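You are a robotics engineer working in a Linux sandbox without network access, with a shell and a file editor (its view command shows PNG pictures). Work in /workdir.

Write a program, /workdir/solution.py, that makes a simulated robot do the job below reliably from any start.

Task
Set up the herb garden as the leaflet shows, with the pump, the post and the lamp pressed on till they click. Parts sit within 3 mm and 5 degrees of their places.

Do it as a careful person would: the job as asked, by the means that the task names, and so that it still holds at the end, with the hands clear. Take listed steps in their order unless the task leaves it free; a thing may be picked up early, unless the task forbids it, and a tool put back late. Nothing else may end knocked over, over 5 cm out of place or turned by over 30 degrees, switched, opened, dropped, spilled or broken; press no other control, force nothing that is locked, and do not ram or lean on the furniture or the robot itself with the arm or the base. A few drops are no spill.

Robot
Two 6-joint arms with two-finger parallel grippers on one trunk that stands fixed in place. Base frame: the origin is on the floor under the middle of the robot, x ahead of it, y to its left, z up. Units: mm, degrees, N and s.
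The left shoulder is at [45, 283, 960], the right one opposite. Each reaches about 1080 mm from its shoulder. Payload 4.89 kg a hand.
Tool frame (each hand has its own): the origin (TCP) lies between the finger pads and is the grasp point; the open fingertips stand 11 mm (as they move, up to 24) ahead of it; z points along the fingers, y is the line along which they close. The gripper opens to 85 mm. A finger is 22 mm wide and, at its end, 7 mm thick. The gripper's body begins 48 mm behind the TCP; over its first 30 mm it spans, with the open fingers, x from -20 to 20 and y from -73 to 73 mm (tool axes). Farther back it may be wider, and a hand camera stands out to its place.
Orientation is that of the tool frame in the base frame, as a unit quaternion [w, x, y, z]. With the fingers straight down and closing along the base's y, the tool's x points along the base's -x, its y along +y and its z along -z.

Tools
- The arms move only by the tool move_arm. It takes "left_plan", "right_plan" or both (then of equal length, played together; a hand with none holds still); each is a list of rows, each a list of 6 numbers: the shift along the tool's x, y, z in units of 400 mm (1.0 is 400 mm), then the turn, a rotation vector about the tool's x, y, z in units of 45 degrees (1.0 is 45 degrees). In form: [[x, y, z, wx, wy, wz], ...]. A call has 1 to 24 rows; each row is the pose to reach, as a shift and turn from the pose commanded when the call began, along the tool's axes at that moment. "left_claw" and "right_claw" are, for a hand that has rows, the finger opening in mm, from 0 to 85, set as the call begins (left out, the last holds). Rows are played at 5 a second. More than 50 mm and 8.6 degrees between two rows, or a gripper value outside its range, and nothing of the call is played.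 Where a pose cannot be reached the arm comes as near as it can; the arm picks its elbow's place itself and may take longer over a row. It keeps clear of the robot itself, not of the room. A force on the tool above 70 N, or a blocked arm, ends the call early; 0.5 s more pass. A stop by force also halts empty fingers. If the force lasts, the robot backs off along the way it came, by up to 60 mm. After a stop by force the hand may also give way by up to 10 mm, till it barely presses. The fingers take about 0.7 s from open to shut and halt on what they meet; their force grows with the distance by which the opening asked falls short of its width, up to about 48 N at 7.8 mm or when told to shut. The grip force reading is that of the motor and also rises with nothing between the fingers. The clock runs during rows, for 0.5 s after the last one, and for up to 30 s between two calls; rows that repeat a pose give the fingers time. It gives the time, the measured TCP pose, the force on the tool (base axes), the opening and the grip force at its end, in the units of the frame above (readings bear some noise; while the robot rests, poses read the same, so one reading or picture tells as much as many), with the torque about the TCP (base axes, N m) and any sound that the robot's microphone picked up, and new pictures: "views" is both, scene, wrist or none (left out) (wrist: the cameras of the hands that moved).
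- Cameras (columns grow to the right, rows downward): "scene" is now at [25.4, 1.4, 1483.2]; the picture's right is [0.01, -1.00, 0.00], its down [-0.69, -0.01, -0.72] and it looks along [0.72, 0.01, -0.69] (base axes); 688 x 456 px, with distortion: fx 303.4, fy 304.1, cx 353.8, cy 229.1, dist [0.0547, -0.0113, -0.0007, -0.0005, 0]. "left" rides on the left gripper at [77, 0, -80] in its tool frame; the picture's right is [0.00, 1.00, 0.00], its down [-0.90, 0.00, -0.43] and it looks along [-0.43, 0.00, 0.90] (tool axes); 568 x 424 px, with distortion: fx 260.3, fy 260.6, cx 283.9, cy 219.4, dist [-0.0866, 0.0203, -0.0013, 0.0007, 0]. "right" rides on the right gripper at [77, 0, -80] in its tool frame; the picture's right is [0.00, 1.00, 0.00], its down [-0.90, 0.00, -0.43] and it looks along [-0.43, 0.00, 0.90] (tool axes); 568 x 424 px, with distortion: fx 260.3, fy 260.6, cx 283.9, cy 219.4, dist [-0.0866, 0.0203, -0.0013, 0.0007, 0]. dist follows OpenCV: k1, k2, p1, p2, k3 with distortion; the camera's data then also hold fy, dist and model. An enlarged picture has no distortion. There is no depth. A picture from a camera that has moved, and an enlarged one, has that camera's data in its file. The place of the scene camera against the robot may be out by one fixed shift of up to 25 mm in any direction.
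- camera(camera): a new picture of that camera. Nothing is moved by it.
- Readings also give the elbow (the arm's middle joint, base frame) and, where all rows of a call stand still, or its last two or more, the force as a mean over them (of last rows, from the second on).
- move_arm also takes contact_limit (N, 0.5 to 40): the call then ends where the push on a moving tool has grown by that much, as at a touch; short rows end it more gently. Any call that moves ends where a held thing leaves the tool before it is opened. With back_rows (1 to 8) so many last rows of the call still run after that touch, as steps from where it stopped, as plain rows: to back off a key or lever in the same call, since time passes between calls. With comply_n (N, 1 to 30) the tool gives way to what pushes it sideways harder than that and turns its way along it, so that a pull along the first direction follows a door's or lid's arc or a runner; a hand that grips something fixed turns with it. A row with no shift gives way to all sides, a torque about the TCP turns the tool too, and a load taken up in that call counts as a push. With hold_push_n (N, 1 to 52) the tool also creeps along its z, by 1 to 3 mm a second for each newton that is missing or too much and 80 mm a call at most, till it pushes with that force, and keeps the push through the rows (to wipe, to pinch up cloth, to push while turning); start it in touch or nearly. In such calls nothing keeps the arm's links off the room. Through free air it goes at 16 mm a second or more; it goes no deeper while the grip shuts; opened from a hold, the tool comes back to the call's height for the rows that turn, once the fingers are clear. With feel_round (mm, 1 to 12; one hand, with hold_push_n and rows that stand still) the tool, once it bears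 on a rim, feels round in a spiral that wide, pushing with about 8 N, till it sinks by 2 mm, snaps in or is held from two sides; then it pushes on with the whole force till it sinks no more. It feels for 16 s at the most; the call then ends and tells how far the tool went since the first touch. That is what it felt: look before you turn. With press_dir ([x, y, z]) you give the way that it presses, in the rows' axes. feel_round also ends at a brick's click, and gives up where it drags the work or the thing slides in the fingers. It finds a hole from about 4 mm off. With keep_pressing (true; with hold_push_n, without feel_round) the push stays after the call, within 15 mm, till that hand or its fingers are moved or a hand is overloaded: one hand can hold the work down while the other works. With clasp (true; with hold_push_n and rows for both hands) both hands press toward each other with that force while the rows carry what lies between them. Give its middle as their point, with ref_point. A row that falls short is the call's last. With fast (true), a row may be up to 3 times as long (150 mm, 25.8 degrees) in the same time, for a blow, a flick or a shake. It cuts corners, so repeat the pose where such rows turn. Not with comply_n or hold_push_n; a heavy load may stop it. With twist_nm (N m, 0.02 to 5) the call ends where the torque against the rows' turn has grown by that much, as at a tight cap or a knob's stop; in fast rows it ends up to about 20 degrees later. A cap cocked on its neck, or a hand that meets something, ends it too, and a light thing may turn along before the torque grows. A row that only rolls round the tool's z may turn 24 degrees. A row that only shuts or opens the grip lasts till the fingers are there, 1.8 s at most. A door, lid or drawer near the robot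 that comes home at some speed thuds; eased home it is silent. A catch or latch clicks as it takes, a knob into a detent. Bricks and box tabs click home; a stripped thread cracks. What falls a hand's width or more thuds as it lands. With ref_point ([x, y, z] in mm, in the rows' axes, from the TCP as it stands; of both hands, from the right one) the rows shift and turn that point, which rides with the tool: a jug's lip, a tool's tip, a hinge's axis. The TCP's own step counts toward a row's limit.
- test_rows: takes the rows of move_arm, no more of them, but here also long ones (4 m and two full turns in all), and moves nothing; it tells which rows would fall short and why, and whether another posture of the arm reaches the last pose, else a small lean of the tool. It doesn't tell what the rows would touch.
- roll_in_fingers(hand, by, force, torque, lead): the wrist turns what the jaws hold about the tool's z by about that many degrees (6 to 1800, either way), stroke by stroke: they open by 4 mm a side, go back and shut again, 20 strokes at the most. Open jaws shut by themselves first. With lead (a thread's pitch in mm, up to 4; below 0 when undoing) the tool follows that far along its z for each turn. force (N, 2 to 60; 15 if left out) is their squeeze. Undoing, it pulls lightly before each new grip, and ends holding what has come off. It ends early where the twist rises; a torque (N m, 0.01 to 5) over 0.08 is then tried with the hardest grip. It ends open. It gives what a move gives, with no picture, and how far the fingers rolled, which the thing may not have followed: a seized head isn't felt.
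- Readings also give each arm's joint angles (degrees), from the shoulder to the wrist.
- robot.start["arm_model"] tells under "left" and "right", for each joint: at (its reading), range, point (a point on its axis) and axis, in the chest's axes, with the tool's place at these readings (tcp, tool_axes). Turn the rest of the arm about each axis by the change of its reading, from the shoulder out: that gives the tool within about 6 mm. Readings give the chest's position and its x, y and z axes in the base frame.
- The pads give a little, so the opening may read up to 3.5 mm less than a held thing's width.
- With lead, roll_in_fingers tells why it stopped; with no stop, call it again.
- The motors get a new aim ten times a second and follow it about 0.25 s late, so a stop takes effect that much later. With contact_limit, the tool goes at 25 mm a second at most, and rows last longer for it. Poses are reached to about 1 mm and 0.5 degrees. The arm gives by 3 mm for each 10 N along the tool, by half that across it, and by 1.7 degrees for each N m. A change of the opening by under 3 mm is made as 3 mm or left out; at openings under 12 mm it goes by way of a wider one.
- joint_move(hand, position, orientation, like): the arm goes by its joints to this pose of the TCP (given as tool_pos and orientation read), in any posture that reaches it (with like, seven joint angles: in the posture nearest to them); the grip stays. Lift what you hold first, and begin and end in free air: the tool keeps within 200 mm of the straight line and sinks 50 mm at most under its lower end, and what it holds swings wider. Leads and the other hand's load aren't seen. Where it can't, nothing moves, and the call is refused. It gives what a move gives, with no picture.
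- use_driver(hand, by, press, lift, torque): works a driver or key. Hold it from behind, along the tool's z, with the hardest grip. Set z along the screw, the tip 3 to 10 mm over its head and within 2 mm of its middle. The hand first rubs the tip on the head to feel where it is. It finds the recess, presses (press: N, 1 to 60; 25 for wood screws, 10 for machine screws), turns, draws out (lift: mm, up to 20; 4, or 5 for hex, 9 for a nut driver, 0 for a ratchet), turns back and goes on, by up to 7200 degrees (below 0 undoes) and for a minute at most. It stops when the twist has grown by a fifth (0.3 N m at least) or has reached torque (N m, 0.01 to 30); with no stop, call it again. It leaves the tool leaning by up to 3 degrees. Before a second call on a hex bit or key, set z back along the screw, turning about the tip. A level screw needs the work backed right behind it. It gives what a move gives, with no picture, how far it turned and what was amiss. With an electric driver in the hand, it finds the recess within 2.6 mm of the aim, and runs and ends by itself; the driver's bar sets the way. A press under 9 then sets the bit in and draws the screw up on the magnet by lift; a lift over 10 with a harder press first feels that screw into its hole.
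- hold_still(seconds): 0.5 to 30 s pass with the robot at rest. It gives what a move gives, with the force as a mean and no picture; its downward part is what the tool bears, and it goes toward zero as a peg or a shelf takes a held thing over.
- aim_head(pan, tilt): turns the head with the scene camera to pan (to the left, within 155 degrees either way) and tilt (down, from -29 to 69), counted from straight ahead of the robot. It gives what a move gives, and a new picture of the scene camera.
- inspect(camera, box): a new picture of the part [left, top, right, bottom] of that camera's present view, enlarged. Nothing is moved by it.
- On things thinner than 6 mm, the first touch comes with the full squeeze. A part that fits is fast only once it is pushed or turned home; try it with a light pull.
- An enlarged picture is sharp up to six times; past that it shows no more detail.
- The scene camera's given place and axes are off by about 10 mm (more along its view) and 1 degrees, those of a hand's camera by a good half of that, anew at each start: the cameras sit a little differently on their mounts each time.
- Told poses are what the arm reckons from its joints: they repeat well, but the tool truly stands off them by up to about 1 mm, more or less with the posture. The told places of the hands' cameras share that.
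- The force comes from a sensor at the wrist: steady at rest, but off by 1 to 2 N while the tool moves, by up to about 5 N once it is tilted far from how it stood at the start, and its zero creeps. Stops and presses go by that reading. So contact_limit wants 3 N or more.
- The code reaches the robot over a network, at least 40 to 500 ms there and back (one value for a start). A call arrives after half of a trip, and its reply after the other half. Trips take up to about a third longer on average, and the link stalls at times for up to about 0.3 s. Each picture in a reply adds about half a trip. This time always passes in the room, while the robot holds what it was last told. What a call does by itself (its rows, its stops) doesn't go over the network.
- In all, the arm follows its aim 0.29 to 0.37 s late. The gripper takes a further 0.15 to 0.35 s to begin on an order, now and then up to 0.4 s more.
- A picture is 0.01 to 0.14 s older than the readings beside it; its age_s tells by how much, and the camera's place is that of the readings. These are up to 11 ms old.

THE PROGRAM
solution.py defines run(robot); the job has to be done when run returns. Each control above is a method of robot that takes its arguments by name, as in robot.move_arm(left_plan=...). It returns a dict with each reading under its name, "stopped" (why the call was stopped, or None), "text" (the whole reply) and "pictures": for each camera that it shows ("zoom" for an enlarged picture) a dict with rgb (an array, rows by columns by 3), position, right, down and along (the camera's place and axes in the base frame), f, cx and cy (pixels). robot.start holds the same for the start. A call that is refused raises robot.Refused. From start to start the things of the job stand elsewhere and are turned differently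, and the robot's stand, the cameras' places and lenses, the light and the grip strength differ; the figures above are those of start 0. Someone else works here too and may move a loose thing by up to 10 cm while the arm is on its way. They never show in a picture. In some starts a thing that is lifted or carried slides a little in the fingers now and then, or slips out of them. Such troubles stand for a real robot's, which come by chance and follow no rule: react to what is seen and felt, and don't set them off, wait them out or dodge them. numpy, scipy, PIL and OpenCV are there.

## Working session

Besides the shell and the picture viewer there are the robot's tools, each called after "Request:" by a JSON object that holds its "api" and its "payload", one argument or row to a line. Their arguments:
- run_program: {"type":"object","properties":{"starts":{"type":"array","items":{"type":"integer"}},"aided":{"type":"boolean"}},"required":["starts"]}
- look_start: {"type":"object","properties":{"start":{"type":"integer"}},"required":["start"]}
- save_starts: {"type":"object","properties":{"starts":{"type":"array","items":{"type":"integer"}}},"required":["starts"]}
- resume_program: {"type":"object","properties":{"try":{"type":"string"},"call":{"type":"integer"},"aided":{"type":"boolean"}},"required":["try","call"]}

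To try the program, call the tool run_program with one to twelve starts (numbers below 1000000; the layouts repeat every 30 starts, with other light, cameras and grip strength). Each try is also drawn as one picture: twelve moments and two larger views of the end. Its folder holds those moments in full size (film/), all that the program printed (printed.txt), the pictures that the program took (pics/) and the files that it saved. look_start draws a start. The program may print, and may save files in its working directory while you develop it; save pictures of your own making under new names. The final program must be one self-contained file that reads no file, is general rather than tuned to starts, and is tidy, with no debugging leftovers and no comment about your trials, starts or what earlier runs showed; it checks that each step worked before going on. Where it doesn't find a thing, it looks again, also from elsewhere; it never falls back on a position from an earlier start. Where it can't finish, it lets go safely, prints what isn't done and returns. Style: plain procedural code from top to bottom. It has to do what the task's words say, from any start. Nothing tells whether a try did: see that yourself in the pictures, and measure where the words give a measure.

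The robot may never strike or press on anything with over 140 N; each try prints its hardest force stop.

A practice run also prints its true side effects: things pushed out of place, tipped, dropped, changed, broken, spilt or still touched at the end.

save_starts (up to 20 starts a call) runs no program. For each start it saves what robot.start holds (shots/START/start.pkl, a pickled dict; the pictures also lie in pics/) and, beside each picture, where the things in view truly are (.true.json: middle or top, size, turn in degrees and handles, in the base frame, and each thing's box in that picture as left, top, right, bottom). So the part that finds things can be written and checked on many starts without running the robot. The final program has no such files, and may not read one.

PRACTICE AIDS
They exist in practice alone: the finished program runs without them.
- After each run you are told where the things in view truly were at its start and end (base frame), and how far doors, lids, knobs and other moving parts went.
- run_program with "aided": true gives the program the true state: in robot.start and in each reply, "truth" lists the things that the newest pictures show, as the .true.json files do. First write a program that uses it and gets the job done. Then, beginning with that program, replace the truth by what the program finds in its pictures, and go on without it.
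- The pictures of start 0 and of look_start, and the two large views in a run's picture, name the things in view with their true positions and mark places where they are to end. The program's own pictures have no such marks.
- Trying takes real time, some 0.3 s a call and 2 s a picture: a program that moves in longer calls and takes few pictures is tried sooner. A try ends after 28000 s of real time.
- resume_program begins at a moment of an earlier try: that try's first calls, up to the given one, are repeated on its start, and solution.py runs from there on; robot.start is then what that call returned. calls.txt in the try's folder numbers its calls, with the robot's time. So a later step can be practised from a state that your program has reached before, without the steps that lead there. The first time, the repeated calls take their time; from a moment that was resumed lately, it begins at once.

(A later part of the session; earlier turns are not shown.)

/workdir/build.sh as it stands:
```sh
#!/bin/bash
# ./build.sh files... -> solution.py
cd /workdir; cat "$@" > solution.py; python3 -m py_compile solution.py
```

```bash
cd /workdir; cat src/e_find.py src/g_see.py
```

```text
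# ---------------------------------------------------------------- finding things

def ramp(values, low, high):
    return np.clip((values - low) / (high - low), 0, 1)


def learn_colours(pictures):
    """Take the bare table's colour as the reference for a camera."""
    logs = np.log(np.concatenate([p['rgb'][::4, ::4].reshape(-1, 3) for p in pictures]) + 6)
    logs = logs[logs[:, 0] - logs[:, 2] > .2]
    wood = np.median(logs[logs.mean(1) > np.median(logs.mean(1))], 0)
    WOOD[pictures[0]['hand']] = wood - wood.mean()


def likeness(picture, kind):
    """For each pixel, from 0 to 1, how well its colour suits a kind of thing."""
    if not picture['maps']:
        r, g, b = np.moveaxis(cv2.GaussianBlur(np.log(picture['rgb'] + 6), (0, 0), 1) - WOOD[picture['hand']], 2, 0)
        blue, green, light = b - r, g - (r + b) / 2, (r + g + b) / 3
        light = light - np.nanpercentile(np.r_[light[::4, ::4].ravel(), 0], 75)
        grey = ramp(blue, .65, .5) * ramp(green, .16, .08)
        maps = {'green': ramp(green, .07, .18) * ramp(green + .45 * blue, .1, .2),
                'yellow': (ramp(blue, -.12, -.3) * ramp(green + .25 * blue, -.03, .03)
                           * ramp(green + .45 * blue, .2, .1)),
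                'plug': ramp(light, -.75, -1.1) * ramp(blue, .05, -.05) * ramp(green, .1, .03),
                'dome': grey * ramp(blue + 3.9 * green, .05, .13) * ramp(blue, -.05, .03) * ramp(light, -1.2, -.8),
                'cap': ramp(blue, .6, 1),
                'pump': (np.maximum(ramp(blue, .5, .8), ramp(blue, 0, .12) * ramp(light, -.55, -.85))
                         * ramp(green, .1, .03)),
                'post': ramp(blue, -.4, -.7) * ramp(green + .25 * blue, -.05, -.15),
                'lamp': grey * ramp(blue, .06, .14) * ramp(light, -.3, -.05),
                'leaflet': ramp(blue, .1, .2) * ramp(light, -1.1, -.7),
                'table': ramp(blue, .2, .12) * ramp(light, -1.2, -.8)}
        deck = np.isnan(without(picture, known('deck'))['rgb'][..., 0]) & np.isfinite(green)
        if deck.any():      # against the deck, a dome shows only by a tinge of green
            maps['dome'][deck] *= ramp(green[deck] - np.percentile(green[deck], 30), .012, .026)
        picture['maps'] = {name: values.astype('f4') for name, values in maps.items()}
    return picture['maps'][kind]


def scan(layer, template, attitudes, low, high, cell):
    """Slide a template over an area in each attitude. Returns the locally best poses and their scores, best first.

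    layer(points) rates a level grid of points; template(attitude) gives points and their weights.
    """
    templates = [template(A) for A in attitudes]
    edge = int(max(np.abs(points[:, :2]).max() for points, _ in templates) / cell) + 2
    nx, ny = ((np.array(high) - low) / cell).astype(int) + 1
    cells = grid(np.arange(-edge, nx + edge), np.arange(-edge, ny + edge), [0])
    floor = cells.reshape(nx + 2 * edge, -1, 3) * cell + [*low, 0]
    layers, best, which = {}, np.full((nx, ny), -9.), np.zeros((nx, ny), int)
    for k, (points, weights) in enumerate(templates):
        total = 0
        offsets = np.round(points / [cell, cell, 4]).astype(int) + [edge, edge, 0]
        for (i, j, z), weight in zip(offsets, weights.tolist()):
            if z not in layers:
                layers[z] = layer(floor + 4 * z * UP)
            total = total + weight * layers[z][i:i + nx, j:j + ny]
        which[total.real > best] = k
        best = np.maximum(best, total.real)
    peaks = np.argwhere(best == ndimage.maximum_filter(best, int(24 / cell) | 1))
    peaks = sorted(peaks.tolist(), key=lambda p: -best[p[0], p[1]])[:30]
    return [(shift(low[0] + i * cell, low[1] + j * cell, 0) @ attitudes[which[i, j]], best[i, j]) for i, j in peaks]


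def votes(pictures, kind, least=1.3):
    """A layer function: how well the pictures, at least so many of them, agree that points have a kind's colour."""
    def layer(points):
        values = np.array([sample(likeness(p, kind), project(p, points)) for p in pictures])
        views = np.maximum(np.isfinite(values).sum(0), min(len(pictures), least))
        return ((np.nansum(values, 0) / views) ** 2).astype('f4')
    return layer


def densest(pictures, kind, low, high, top):
    """The point over an area, and under a height, about which the pictures agree most on the colour of a kind."""
    axes = [np.arange(a, b, 3) for a, b in zip((*low, TABLE - 6), (*high, top))]
    points = grid(*axes)
    agreement = votes(pictures, kind, 2.3)(points).reshape([len(axis) for axis in axes])
    return points[ndimage.gaussian_filter(agreement, 2.5, mode='constant').argmax()]


def attitudes_about(point, step):
    """Poses at a point whose z axes point every way, about step degrees apart."""
    angles = [(yaw, tilt) for tilt in np.arange(0, 180.1, step)
              for yaw in np.linspace(0, 360, int(360 / step * np.sin(np.radians(tilt))) + 1, endpoint=False)]
    return np.array([pose(point, axes) for axes in Rotation.from_euler('ZY', angles, degrees=True).as_matrix()])


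def region(inside, outside):
    weights = np.r_[np.full(len(inside), 1 / len(inside)), np.full(len(outside), -1 / len(outside))]
    return lambda A: (apply(A, np.vstack([inside[:, :3], outside[:, :3]])), weights)


def find_flat(pictures, kind, low, high, level=None):
    """The pose of the tank, deck, rack or card, from the directions of edges in the plane of its top."""
    def layer(points):
        total = 0
        for p in pictures:
            view = cv2.GaussianBlur(sample(p['soft'], project(p, points)), (0, 0), .6)
            slope = np.nan_to_num(np.gradient(view, axis=0) + 1j * np.gradient(view, axis=1))
            double = (slope ** 2).sum(2)
            total = total + double / (np.abs(double) + .04)
        return ndimage.gaussian_filter(total / len(pictures), .7).astype('c8')

    def template(A):
        rows = FLAT[kind][::2]
        tangents = rows[:, 3:] @ A[:3, :3].T
        return apply(A, rows[:, :3]), -(tangents[:, 0] - 1j * tangents[:, 1]) ** 2 / len(rows)

    found = scan(layer, template, [flat((level or LEVEL[kind]) * UP, yaw) for yaw in range(0, 360, 3)], low, high, 3)
    starts = [T @ turn('z', angle) for T, _ in found[:3] for angle in (0, 180)]
    return best_fit(pictures, kind, starts, LYING if kind == 'deck' else LEVELLED)


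def best_fit(pictures, kind, starts, slack, reaches=(6, 4, 3, 2, 1.5)):
    fits = [refine(pictures, T, outline_of(kind), slack, reaches) for T in starts]
    scores = [support(pictures, T, outline_of(kind)) for T in fits]
    return fits[np.argmax(scores)], max(scores)


def find_lamp(pictures, low, high):
    """The lamp, either way up, on the table, the card or the garden."""
    inside = np.vstack([grid(range(-110, 111, 20), (-14, 14), [-4]), grid((-7, 7), (38, 53, 68, 83), [-4])])
    outside = np.vstack([grid(range(-110, 111, 20), [-37], [-8]),
                         grid((-105, -80, -55, -32, 32, 55, 80, 105), [37], [-8]),
                         grid((-131, 131), (-12, 12), [-8]), grid((-30, 30), (55, 70, 85), [-8])])
    rests = [(744, 0), (752, 15), (761, 8), (772, 0)]
    if known('deck', fitted=True):
        rests += [(z, tilt) for z in (850, 878) for tilt in (-12, 0, 12)]
    attitudes = [flat(z * UP, yaw) @ turn('x', tilt) for yaw in range(0, 360, 4) for z, tilt in rests]
    T = scan(votes(pictures, 'lamp'), region(inside, outside), attitudes, low, high, 4)[0][0]
    starts = [flat((*T[:2, 3], z), yaw_of(T)) @ turn('x', tilt) @ turn('y', roll)
              for z, tilt in rests if abs(z - T[2, 3]) < 40 for roll in (-6, 0, 6)]
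    T, score = best_fit(pictures, 'lamp', starts, TUMBLED, ROUGH)
    face = apply(T, grid(range(-100, 101), range(-15, 16), [0]))
    if np.nanmean([sample(likeness(p, 'cap'), project(p, face)) for p in pictures]) > .015:     # its blue lights show
        return best_fit(pictures, 'lamp', [start @ OVERTURNED for start in starts], TUMBLED, ROUGH)
    return T, score


def find_post(pictures, low, high):
    """The post: in its holder, or in any attitude with its orange top at the likeliest point."""
    poses = attitudes_about(densest(pictures, 'post', low, high, 1010), 2) @ shift(0, 0, -190)
    poses = poses[poses[:, 2, 3] > TABLE - 12]
    shafts = poses[:, None, :3, 3] + np.arange(8, 171, 9)[:, None] * poses[:, None, :3, 2]
    ridge = 0
    for p in pictures:
        across = unit(np.cross(poses[:, None, :3, 2], camera(p)[:3, 3] - shafts))
        left, middle, right = (sample(p['soft'], project(p, shafts + k * across)) for k in (-14, 0, 14))
        step = np.minimum(norm(middle - left, axis=2), norm(middle - right, axis=2))
        ridge += np.nan_to_num(step.clip(max=2), nan=.5).mean(1)
    starts = [where('rack') @ HOLDER]
    for k in range(6):
        best = poses[ridge.argmax() if k else 0]      # the first one stands upright
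        starts += [best @ turn('z', roll) for roll in range(0, 180, 30)]
        ridge[angle_between(poses[:, :3, 2], best[:3, 2]) < 5] = 0
    return best_fit(pictures, 'post', starts, (8, 8, 8, 3, 3, 15), ROUGH)


def find_leaflet(pictures, low, high):
    inside, outside = (frame((148, 0, 0), 148 + k, 210 + k, 0, 35) for k in (-7, 9))
    attitudes = [flat((TABLE + 3) * UP, yaw) @ turn('y', -62) for yaw in range(-45, 46, 3)]
    return scan(votes(pictures, 'leaflet'), region(inside, outside), attitudes, low, high, 6)[0]


def find_corner(pictures):
    """The front right corner of the table."""
    bare = votes(pictures, 'table')(grid(range(450, 1000, 5), range(-750, 250, 5), [TABLE]).reshape(110, 200, 3)) > .3
    front = 450 + 5 * np.argmax(bare[:, 70:].mean(1) > .3)
    return shift(front, -750 + 5 * np.argmax(bare[50:].mean(0) > .3), TABLE)


def levels_at(spot):
    """The heights at which a small part near a spot may rest."""
    levels, covered = [], False
    for thing in known(*TOPS):
        T, top = thing['pose'], TOPS[thing['kind']]
        beyond = (np.abs(apply(inv(T), (*spot, T[2, 3]))[:2]) - top[:2]).max()
        levels += [round(T[2, 3] + top[2])] * bool(beyond < 15)
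        covered = covered or beyond < -25
    seat = apply(where('tank'), PLACE['pump'])
    levels += [round(seat[2] + 3)] * bool(norm(spot - seat[:2]) < 30)
    return sorted(levels + [TABLE] * (not covered))


def attitudes_of(kind, level):
    """The ways in which a round part can rest on a level, in groups; each has its middle over the origin."""
    height = size_of(kind)[1]
    tilt = {'green': 81.4, 'yellow': 81.4, 'plug': 87, 'cap': 101}.get(kind, 90)
    axle = max(r * np.sin(np.radians(tilt)) - (z - height / 2) * np.cos(np.radians(tilt)) for r, z in PROFILE[kind])
    ways = [(0, height / 2), (180, height / 2), (tilt, axle)]
    if abs(level - LEVEL['rack']) < 4 and kind not in ('dome', 'pump'):
        ways += [(0, height / 2 - 13)]
    if level == TABLE and kind == 'pump':
        ways += [(68, 27), (114, 27)]
    return [[flat((level + z) * UP, yaw) @ turn('y', tilt) @ shift(0, 0, -height / 2)
             for yaw in range(0, 360, 15 if tilt % 180 else 360)] for tilt, z in ways]


def contrast(pictures, kind, T):
    """How much more the colour of a kind shows just inside a round part's outline than around it."""
    hull, total = bodies_of(kind, T)[0], np.zeros(4)
    for p in pictures:
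        corners = cv2.convexHull(project(p, hull))[:, 0]
        lengths = np.r_[0, np.cumsum(norm(corners - np.roll(corners, -1, 0), axis=1))]
        border = np.transpose([np.interp(np.linspace(0, lengths[-1], 41), lengths, np.r_[c, c[0]]) for c in corners.T])
        outward = unit(np.diff(border, axis=0))[:, ::-1] * [1, -1] * p['f'] / norm(camera(p)[:3, 3] - T[:3, 3])
        inner, outer = (sample(likeness(p, kind), (border[1:] + border[:-1]) / 2 + k * outward) for k in (-3.5, 3))
        total += [np.nansum(inner), np.isfinite(inner).sum(), np.nansum(outer), np.isfinite(outer).sum()]
    return total[0] / max(total[1], 30) - total[2] / max(total[3], 30)


def belief(pictures, kind, T):
    return (support(pictures, T, outline_of(kind)) + contrast(pictures, kind, T)) / 2


def in_garden(T):
    return (np.abs(apply(inv(where('tank')), T[:3, 3]) + 20 * UP) < (135, 65, 80)).all()


def settle(pictures, kind, T, reaches=(4, 3, 2, 1.5)):
    """Fit a round part that stands or lies near a pose; in the garden it may be perched on something."""
    slack = (2, 4, 4, 8, 4) if abs(T[2, 2]) < .95 else (4, 4, 3, 3, 3) if in_garden(T) else (4, 4, 1, .5, .5)
    return refine(pictures, T, outline_of(kind), (*slack, FIXED), reaches)


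def find_perched(pictures, kind, low, high):
    """The likeliest round part in an area, at any height and in any attitude, and the belief in it."""
    height = size_of(kind)[1]
    centre = densest(pictures, kind, low, high, 900)
    starts = [T @ shift(0, 0, -height * share) for T in attitudes_about(centre, 22.5) for share in (.35, .5, .65)]
    starts.sort(key=lambda T: -contrast(pictures, kind, T))
    fits = [refine(pictures, T, outline_of(kind), (8, 8, 8, 15, 15, FIXED), ROUGH) for T in starts[:16]]
    return max(((T, belief(pictures, kind, T)) for T in fits), key=lambda fit: fit[1])


def find_round(pictures, kind, low, high, count):
    """The likeliest parts of a round kind in an area, as (pose, belief), best first."""
    radius, height = size_of(kind)
    inside = np.vstack([ring((0, 0, z), np.interp(z, *np.transpose(PROFILE[kind])[::-1]) - 4, 6)
                        for z in np.linspace(5, height - 5, 4)])
    outside = np.vstack([ring((0, 0, z), radius + 6, 10) for z in (4, height / 2, height - 4)]
                        + [ring((0, 0, z), radius / 2, 3) for z in (-7, height + 7)])
    layer, template = votes(pictures, kind), region(inside, outside)
    levels = {level for spot in grid(*np.linspace(low, high, 7).T) for level in levels_at(spot)}
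    attitudes = [A for level in levels for group in attitudes_of(kind, level) for A in group[::2]]
    found = []
    for rough, score in scan(layer, template, attitudes, low, high, 2.5)[:2 * count + 2]:
        spot = middle_of(kind, rough)[:2]
        if score < .1:
            break
        starts = [scan(layer, template, half, spot - 16, spot + 16, 2)[0][0] for level in levels_at(spot)
                  for group in attitudes_of(kind, level) for half in (group[:12], group[12:]) if half]
        fits = [settle(pictures, kind, T) for T in starts]
        best = middle_of(kind, max(fits, key=lambda T: belief(pictures, kind, T)))
        fits += [settle(pictures, kind, shift(*best[:2], T[2, 3])) for T in starts if T[2, 2] > .99]
        beliefs = [belief(pictures, kind, T) + .04 * (T[2, 2] > .95) for T in fits]
        found.append((settle(pictures, kind, fits[np.argmax(beliefs)]), max(beliefs)))
    found.sort(key=lambda fit: -fit[1])
    return [(T, score) for k, (T, score) in enumerate(found)
            if all(norm(middle_of(kind, T) - middle_of(kind, U)) > 1.8 * radius for U, _ in found[:k])]

# ---------------------------------------------------------------- keeping track of the things

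COUNT = {'pump': 1, 'cap': 1, 'green': 3, 'yellow': 2, 'plug': 5, 'dome': 5}
AREA = {'right': ((570, -620), (1100, 60)), 'left': ((570, -60), (1100, 620)), 'middle': ((620, -200), (1050, 280))}


def calibrate(hand):
    """Find the camera's place on the hand against the bright table, and return that picture."""
    for x, y, lean in ((660, 130, -14), (720, 250, -14), (760, 330, -5)):
        travel(hand, shift(x, y * SIDE[hand], 1040) @ pointing_down(0, lean), 85)
        picture = snap(hand, apply(tool(hand), (0, 0, -5)), 150, fingers=True)
        if match_fingers(picture) > .8:
            return blanked(picture, finger_bodies(tool(hand), 85))
    raise RuntimeError('the %s camera does not show its fingers clearly' % hand)


def overview(hand):
    """Pictures of a hand's half of the table; the last one looks toward the leaflet."""
    if hand == 'right':
        middle, views = (810, -255, 750), [(0, 12, 470), (65, 5, 460), (0, -6, 430), (-65, 5, 460)]
    else:
        middle, views = (800, 370, 750), [(0, 12, 450), (60, 5, 430), (-60, 5, 430)]
    pictures = []
    leaflet = ((980, 40, 830), -20 * SIDE[hand], 35, 520)
    for target, yaw, lean, distance in [(middle, *view) for view in views] + [leaflet]:
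        travel(hand, aimed(target, distance, pointing_down(yaw, lean)), 85)
        pictures.append(snap(hand, target, 1.45 * distance))
    return pictures


def adjust_camera(pictures, things):
    """Refine a camera's place on its hand, together with some flat things, till all pictures agree on them."""
    hand, slack = pictures[0]['hand'], np.r_[[.4] * 3 + [1.] * 3, np.tile(LEVELLED, len(things))]
    total = 0 * slack
    for reach in (6, 5, 4, 3, 2, 1.5):
        parts = []
        for p in pictures:
            for k, thing in enumerate(things):
                T, outline = thing['pose'], outline_of(thing['kind'])
                own, offsets, weights = edge_equations(p, T, outline(apply(inv(T), camera(p)[:3, 3])), reach)
                shared = edge_equations(p, p['tool'], moved(outline, inv(p['tool']) @ T)(MOUNT[hand][:3, 3]), reach)[0]
                parts.append((np.c_[shared, np.kron(np.eye(len(things))[k], own)], offsets, .3 * weights))
        step = robust_step(*(np.concatenate(column) for column in zip(*parts)), slack, total, reach)
        total += step
        MOUNT[hand] = inv(motion(step[:6])) @ MOUNT[hand]
        for thing, own in zip(things, step[6:].reshape(-1, 6)):
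            thing['pose'] = thing['pose'] @ motion(own)


def within(point, low, high):
    return (point[:2] > low).all() and (point[:2] < high).all()


def list_parts(pictures, kind, low, high):
    """Renew the list of loose round parts of a kind in an area."""
    forget([thing for thing in known(kind, fitted=False) if within(middle_of(kind, thing['pose']), low, high)])
    missing = COUNT[kind] - len(known(kind))
    found = find_round(pictures, kind, low, high, max(missing, 1))
    plain = [{'kind': kind, 'pose': T} for T, score in found if score > .6]
    if len(plain) < missing:
        T, score = find_perched([without(p, plain + known(kind)) for p in pictures], kind, low, high)
        found.append((T, score - .08))
    for T, score in sorted(found, key=lambda fit: -fit[1]):
        others = [box for thing in known(*PROFILE) for box in solids_of(thing['kind'], thing['pose'])]
        if score > .5 and len(known(kind)) < COUNT[kind] and gaps(middle_of(kind, T)[None], others)[0] > 2:
            note(kind, T)


def find_large(pictures, kind, low, high, least=0):
    """Renew the pose of a thing that is not round; it counts as lost unless over a least share of its edges shows."""
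    if kind in BLOCKS:
        T, score = (find_lamp if kind == 'lamp' else find_post)(pictures, low, high)
    else:
        levels = [LEVEL[kind]] + [LEVEL['tank'] + 8] * (kind == 'deck' and least > 0)
        T, score = max((find_flat(pictures, kind, low, high, level) for level in levels), key=lambda fit: fit[1])
    forget(known(kind))
    if score > least:
        note(kind, T, kind == 'tank')


def survey():
    """Calibrate both hand cameras, and find everything on the table."""
    note('corner', shift(600, -550, TABLE))     # a cautious limit for the arms until the table has been seen
    near, views = {}, {}
    for hand in ('right', 'left'):
        park(OTHER[hand])
        near[hand], views[hand] = calibrate(hand), overview(hand)
        learn_colours(views[hand])
    right, left = views['right'], views['left']
    where('corner')[:] = find_corner(right + [near['right']])
    find_large(right + left, 'tank', *AREA['middle'])
    find_large(right, 'rack', (650, -430), (950, -130))
    find_large(left, 'card', (650, 200), (950, 560))
    find_large(left, 'deck', (600, 150), (950, 560))
    adjust_camera([near['left']] + left, known('deck', 'card', 'tank'))
    adjust_camera([near['right']] + right, known('rack', 'tank'))
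    where('tank')[:] = best_fit(right + left, 'tank', [where('tank')], LEVELLED, CLOSE[2:])[0]
    find_large(left, 'lamp', (720, 150), (1080, 580))
    note('leaflet', find_leaflet([right[-1], left[-1]], (900, -250), (1300, 350))[0])
    note('post', where('rack') @ HOLDER)
    right = [without(p, known('tank', 'leaflet', 'post')) for p in right]
    for kind in COUNT:
        list_parts(right, kind, *AREA['right'])


def make_way(hand):
    """Park the other hand, so that this one has the table to itself."""
    if norm(tool(OTHER[hand])[:3, 3] - rest_of(OTHER[hand])[:3, 3]) > 20:
        park(OTHER[hand])


def look_around(hand, spot):
    """Pictures of what lies around a spot, and the area that they cover."""
    make_way(hand)
    pictures = look(hand, np.r_[spot[:2], 770], 330, 520, 3)
    in_order = known('leaflet') + known('post', *PROFILE, fitted=True)
    return [without(p, in_order) for p in pictures], spot[:2] - 160, spot[:2] + 160


def lookouts(hand, spot):
    """Pictures and their areas: around a spot, around the garden, then of the whole table from afar and from near."""
    yield look_around(hand, spot)
    yield look_around(hand, where('tank')[:3, 3])
    for side in (hand, OTHER[hand]):
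        make_way(side)
        yield [without(p, known('tank', 'leaflet')) for p in overview(side)], *AREA[side]
    for spot in grid((700, 940), (-420, -140, 140, 420)):
        yield look_around('left' if spot[1] > 0 else 'right', spot)


def search(hand, kind, spot):
    """Look for the loose things of a kind, till all of them are accounted for."""
    for pictures, low, high in lookouts(hand, spot):
        follow_rack(pictures, low, high)
        if kind in PROFILE:
            list_parts([without(p, known('post')) for p in pictures], kind, low, high)
        else:
            find_large(pictures, kind, low, high, .5)
        if len(known(kind)) == COUNT.get(kind, 1):
            return


def follow_rack(pictures, low, high):
    """If the rack has been moved within an area, take that over for it and for all that stood on it."""
    rack = where('rack')
    if not within(rack[:, 3], low, high):
        return
    T, score = find_flat(pictures, 'rack', rack[:2, 3] - 110, rack[:2, 3] + 110)
    old_score = best_fit(pictures, 'rack', [rack], (1, 1, 1, .1, .1, .3))[1]
    if score > max(.4, old_score + .15) and sum(difference(T, rack)) > 4:
        change = T @ inv(rack)
        for thing in known('rack', 'post', *PROFILE, fitted=False):
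            if (np.abs(apply(inv(rack), thing['pose'][:3, 3])[:2]) < TOPS['rack'][:2]).all():
                thing['pose'] = change @ thing['pose']


def fit_loose(pictures, thing):
    """Fit the pose of a loose thing to close pictures, also end for end; tells whether it is clearly there."""
    kind, T = thing['kind'], thing['pose']
    if kind in PROFILE:
        pictures = [unhidden(p, thing) for p in pictures]
        middle = pose(middle_of(kind, T))
        starts = [T, T @ shift(0, 0, size_of(kind)[1]) @ turn('x', 180)]
        if way_up(T) == 'side':
            starts.append(middle @ turn('z', 180) @ inv(middle) @ T)
        fits = [settle(pictures, kind, start, CLOSE) for start in starts]
        T = max(fits, key=lambda U: belief(pictures, kind, U) + .03 * (U is fits[0]))
        clear = belief(pictures, kind, T) > .41 or support(pictures, T, outline_of(kind)) > .62
        clear = clear and norm(middle_of(kind, T) - middle[:3, 3]) < 8
    else:
        post = (4, 4, 1, .5, .5, 4) if T[2, 2] > .99 else (6, 6, 4, 2, 2, 6)
        slack = {'deck': LYING, 'lamp': TUMBLED, 'post': post}[kind]
        T, score = best_fit(pictures, kind, [T], slack, CLOSE)
        clear = score > .45
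    if clear:
        thing['pose'] = T
    return clear


def move_garden(name, T):
    change = T @ inv(where(name))
    for thing in known(fitted=True):
        thing['pose'] = change @ thing['pose']


def garden_outline(name):
    """The edges of the tank or the deck, with those of the baskets, plugs and cap that sit in it."""
    parts = [(t['kind'], inv(where(name)) @ t['pose']) for t in known('green', 'yellow', 'plug', 'cap', fitted=True)]
    solids = [box for part in parts for box in solids_of(*part)]

    def rows_from(eye):
        tops = [moved(outline_of(kind), T)(eye) for kind, T in parts]
        rows = np.vstack([flat_outline(name, eye)] + [top[top[:, 2] > 1] for top in tops])
        return rows[gaps(sight_lines(rows, eye)[:, :16], solids).min(1) > -.3]
    return rows_from


def fit_garden(pictures):
    """Fit the garden's pose to pictures of it; tells whether it is clearly there."""
    name = 'deck' if known('deck', fitted=True) else 'tank'
    outline, old = garden_outline(name), where(name)
    clear = [without(p, known('post')) for p in pictures]
    fits = [refine(clear, old, outline, (slack, slack, 1, .1, .1, slack), CLOSE[k:])
            for slack, k in ((1, 2), (FREE, 0))]
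    score, T = max(((support(clear, T, outline) - .01 * sum(difference(T, old)), T) for T in fits),
                   key=lambda fit: fit[0])
    if score > .45:
        move_garden(name, T)
        if known('post', fitted=True):
            where('post')[:] = refine(pictures, where('post'), outline_of('post'), (.5, .5, .5, .3, .3, .2), CLOSE[2:])
    return score > .45


def fit_seat(picture, kind):
    """Correct the tank's place by the part of it that is to take a held thing; tells whether that is there."""
    feature = {'pump': 'seat', 'deck': 'tank', 'post': 'socket'}[kind]
    T, score = best_fit([picture], feature, [where('tank')], (.7, .7, .03, .01, .01, .01), CLOSE[1:])
    if score > .4 and kind != 'deck':
        where('tank')[:] = T
    return score > .25


def measure_garden(hand):
    """Take a good look at the garden, and find it anew if it has been moved. Returns the pictures."""
    make_way(hand)
    name = 'deck' if known('deck', fitted=True) else 'tank'
    posts = len(known('post', fitted=True))
    for distance in (300, 380, 450):
        centre = where(name)[:3, 3]
        pictures = look(hand, apply(where(name), posts * np.array([0, 50, 80])), distance, 1.4 * distance, 2 + posts)
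        if fit_garden(pictures):
            return pictures
        T, score = find_flat(pictures, name, centre[:2] - 160, centre[:2] + 160, centre[2])
        if score > .45:
            move_garden(name, T)
    print('The tank is not to be seen clearly; going by where it last stood.')
    return pictures


def fit_load(picture, trust=.1):
    """Check the pose of a held thing in the fingers, and change it where another fits better by more than trust."""
    load = HELD[picture['hand']]
    kind = load['kind']
    pads = picture['tool'] @ shift(0, 0, fingertip(load['width']) - 7)
    held = inv(pads) @ picture['tool'] @ load['pose']
    outline = moved(outline_of(kind), held)
    picture = coarser(picture, (pads @ held)[:3, 3], 1.5 if kind in PROFILE else 2.5)

    def fitted(start, slack, reaches):
        T = refine([picture], pads @ start, outline, slack, reaches)
        score = support([picture], T, outline)
        if kind in PROFILE:
            score = (2 * score + contrast([picture], kind, T @ held)) / 3
        return score - .007 * sum(difference(pads, T)), T

    score, T = fitted(np.eye(4), (.5, .3, .3, .2, .4, .2) if kind in PROFILE else (1, .5, .4, .5, 1, 1), (4, 3, 2, 1.5))
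    slides, slack = grid((-3, 0, 3), (0, 5), range(-10, 11, 5)), (2, .2, 2, .2, 3, .2)
    if kind == 'dome':      # its tilt does not show
        slides, slack = slides[slides[:, 2] == 0], (2, .2, 2, .2, .3, .2)
    if kind == 'post':
        slides, slack = grid([0], range(-9, 10, 3), range(-16, 17, 2)), (1.5, .3, 1.5, .4, 2, .5)
    slid = [fitted(shift(x, 0, z) @ turn('y', pitch), slack, CLOSE[2:]) for x, z, pitch in slides]
    score, T = max([(score + trust, T)] + slid, key=lambda fit: fit[0])
    if score > .35:
        load['pose'] = inv(picture['tool']) @ T @ held
    return score
```

```bash
cd /workdir; ./build.sh src/*.py; cp solution.py dev/sol_036.py; wc solution.py; grep -n "open(\|pickle\|truth" solution.py
```

```text
  2047  13895 101145 solution.py
```

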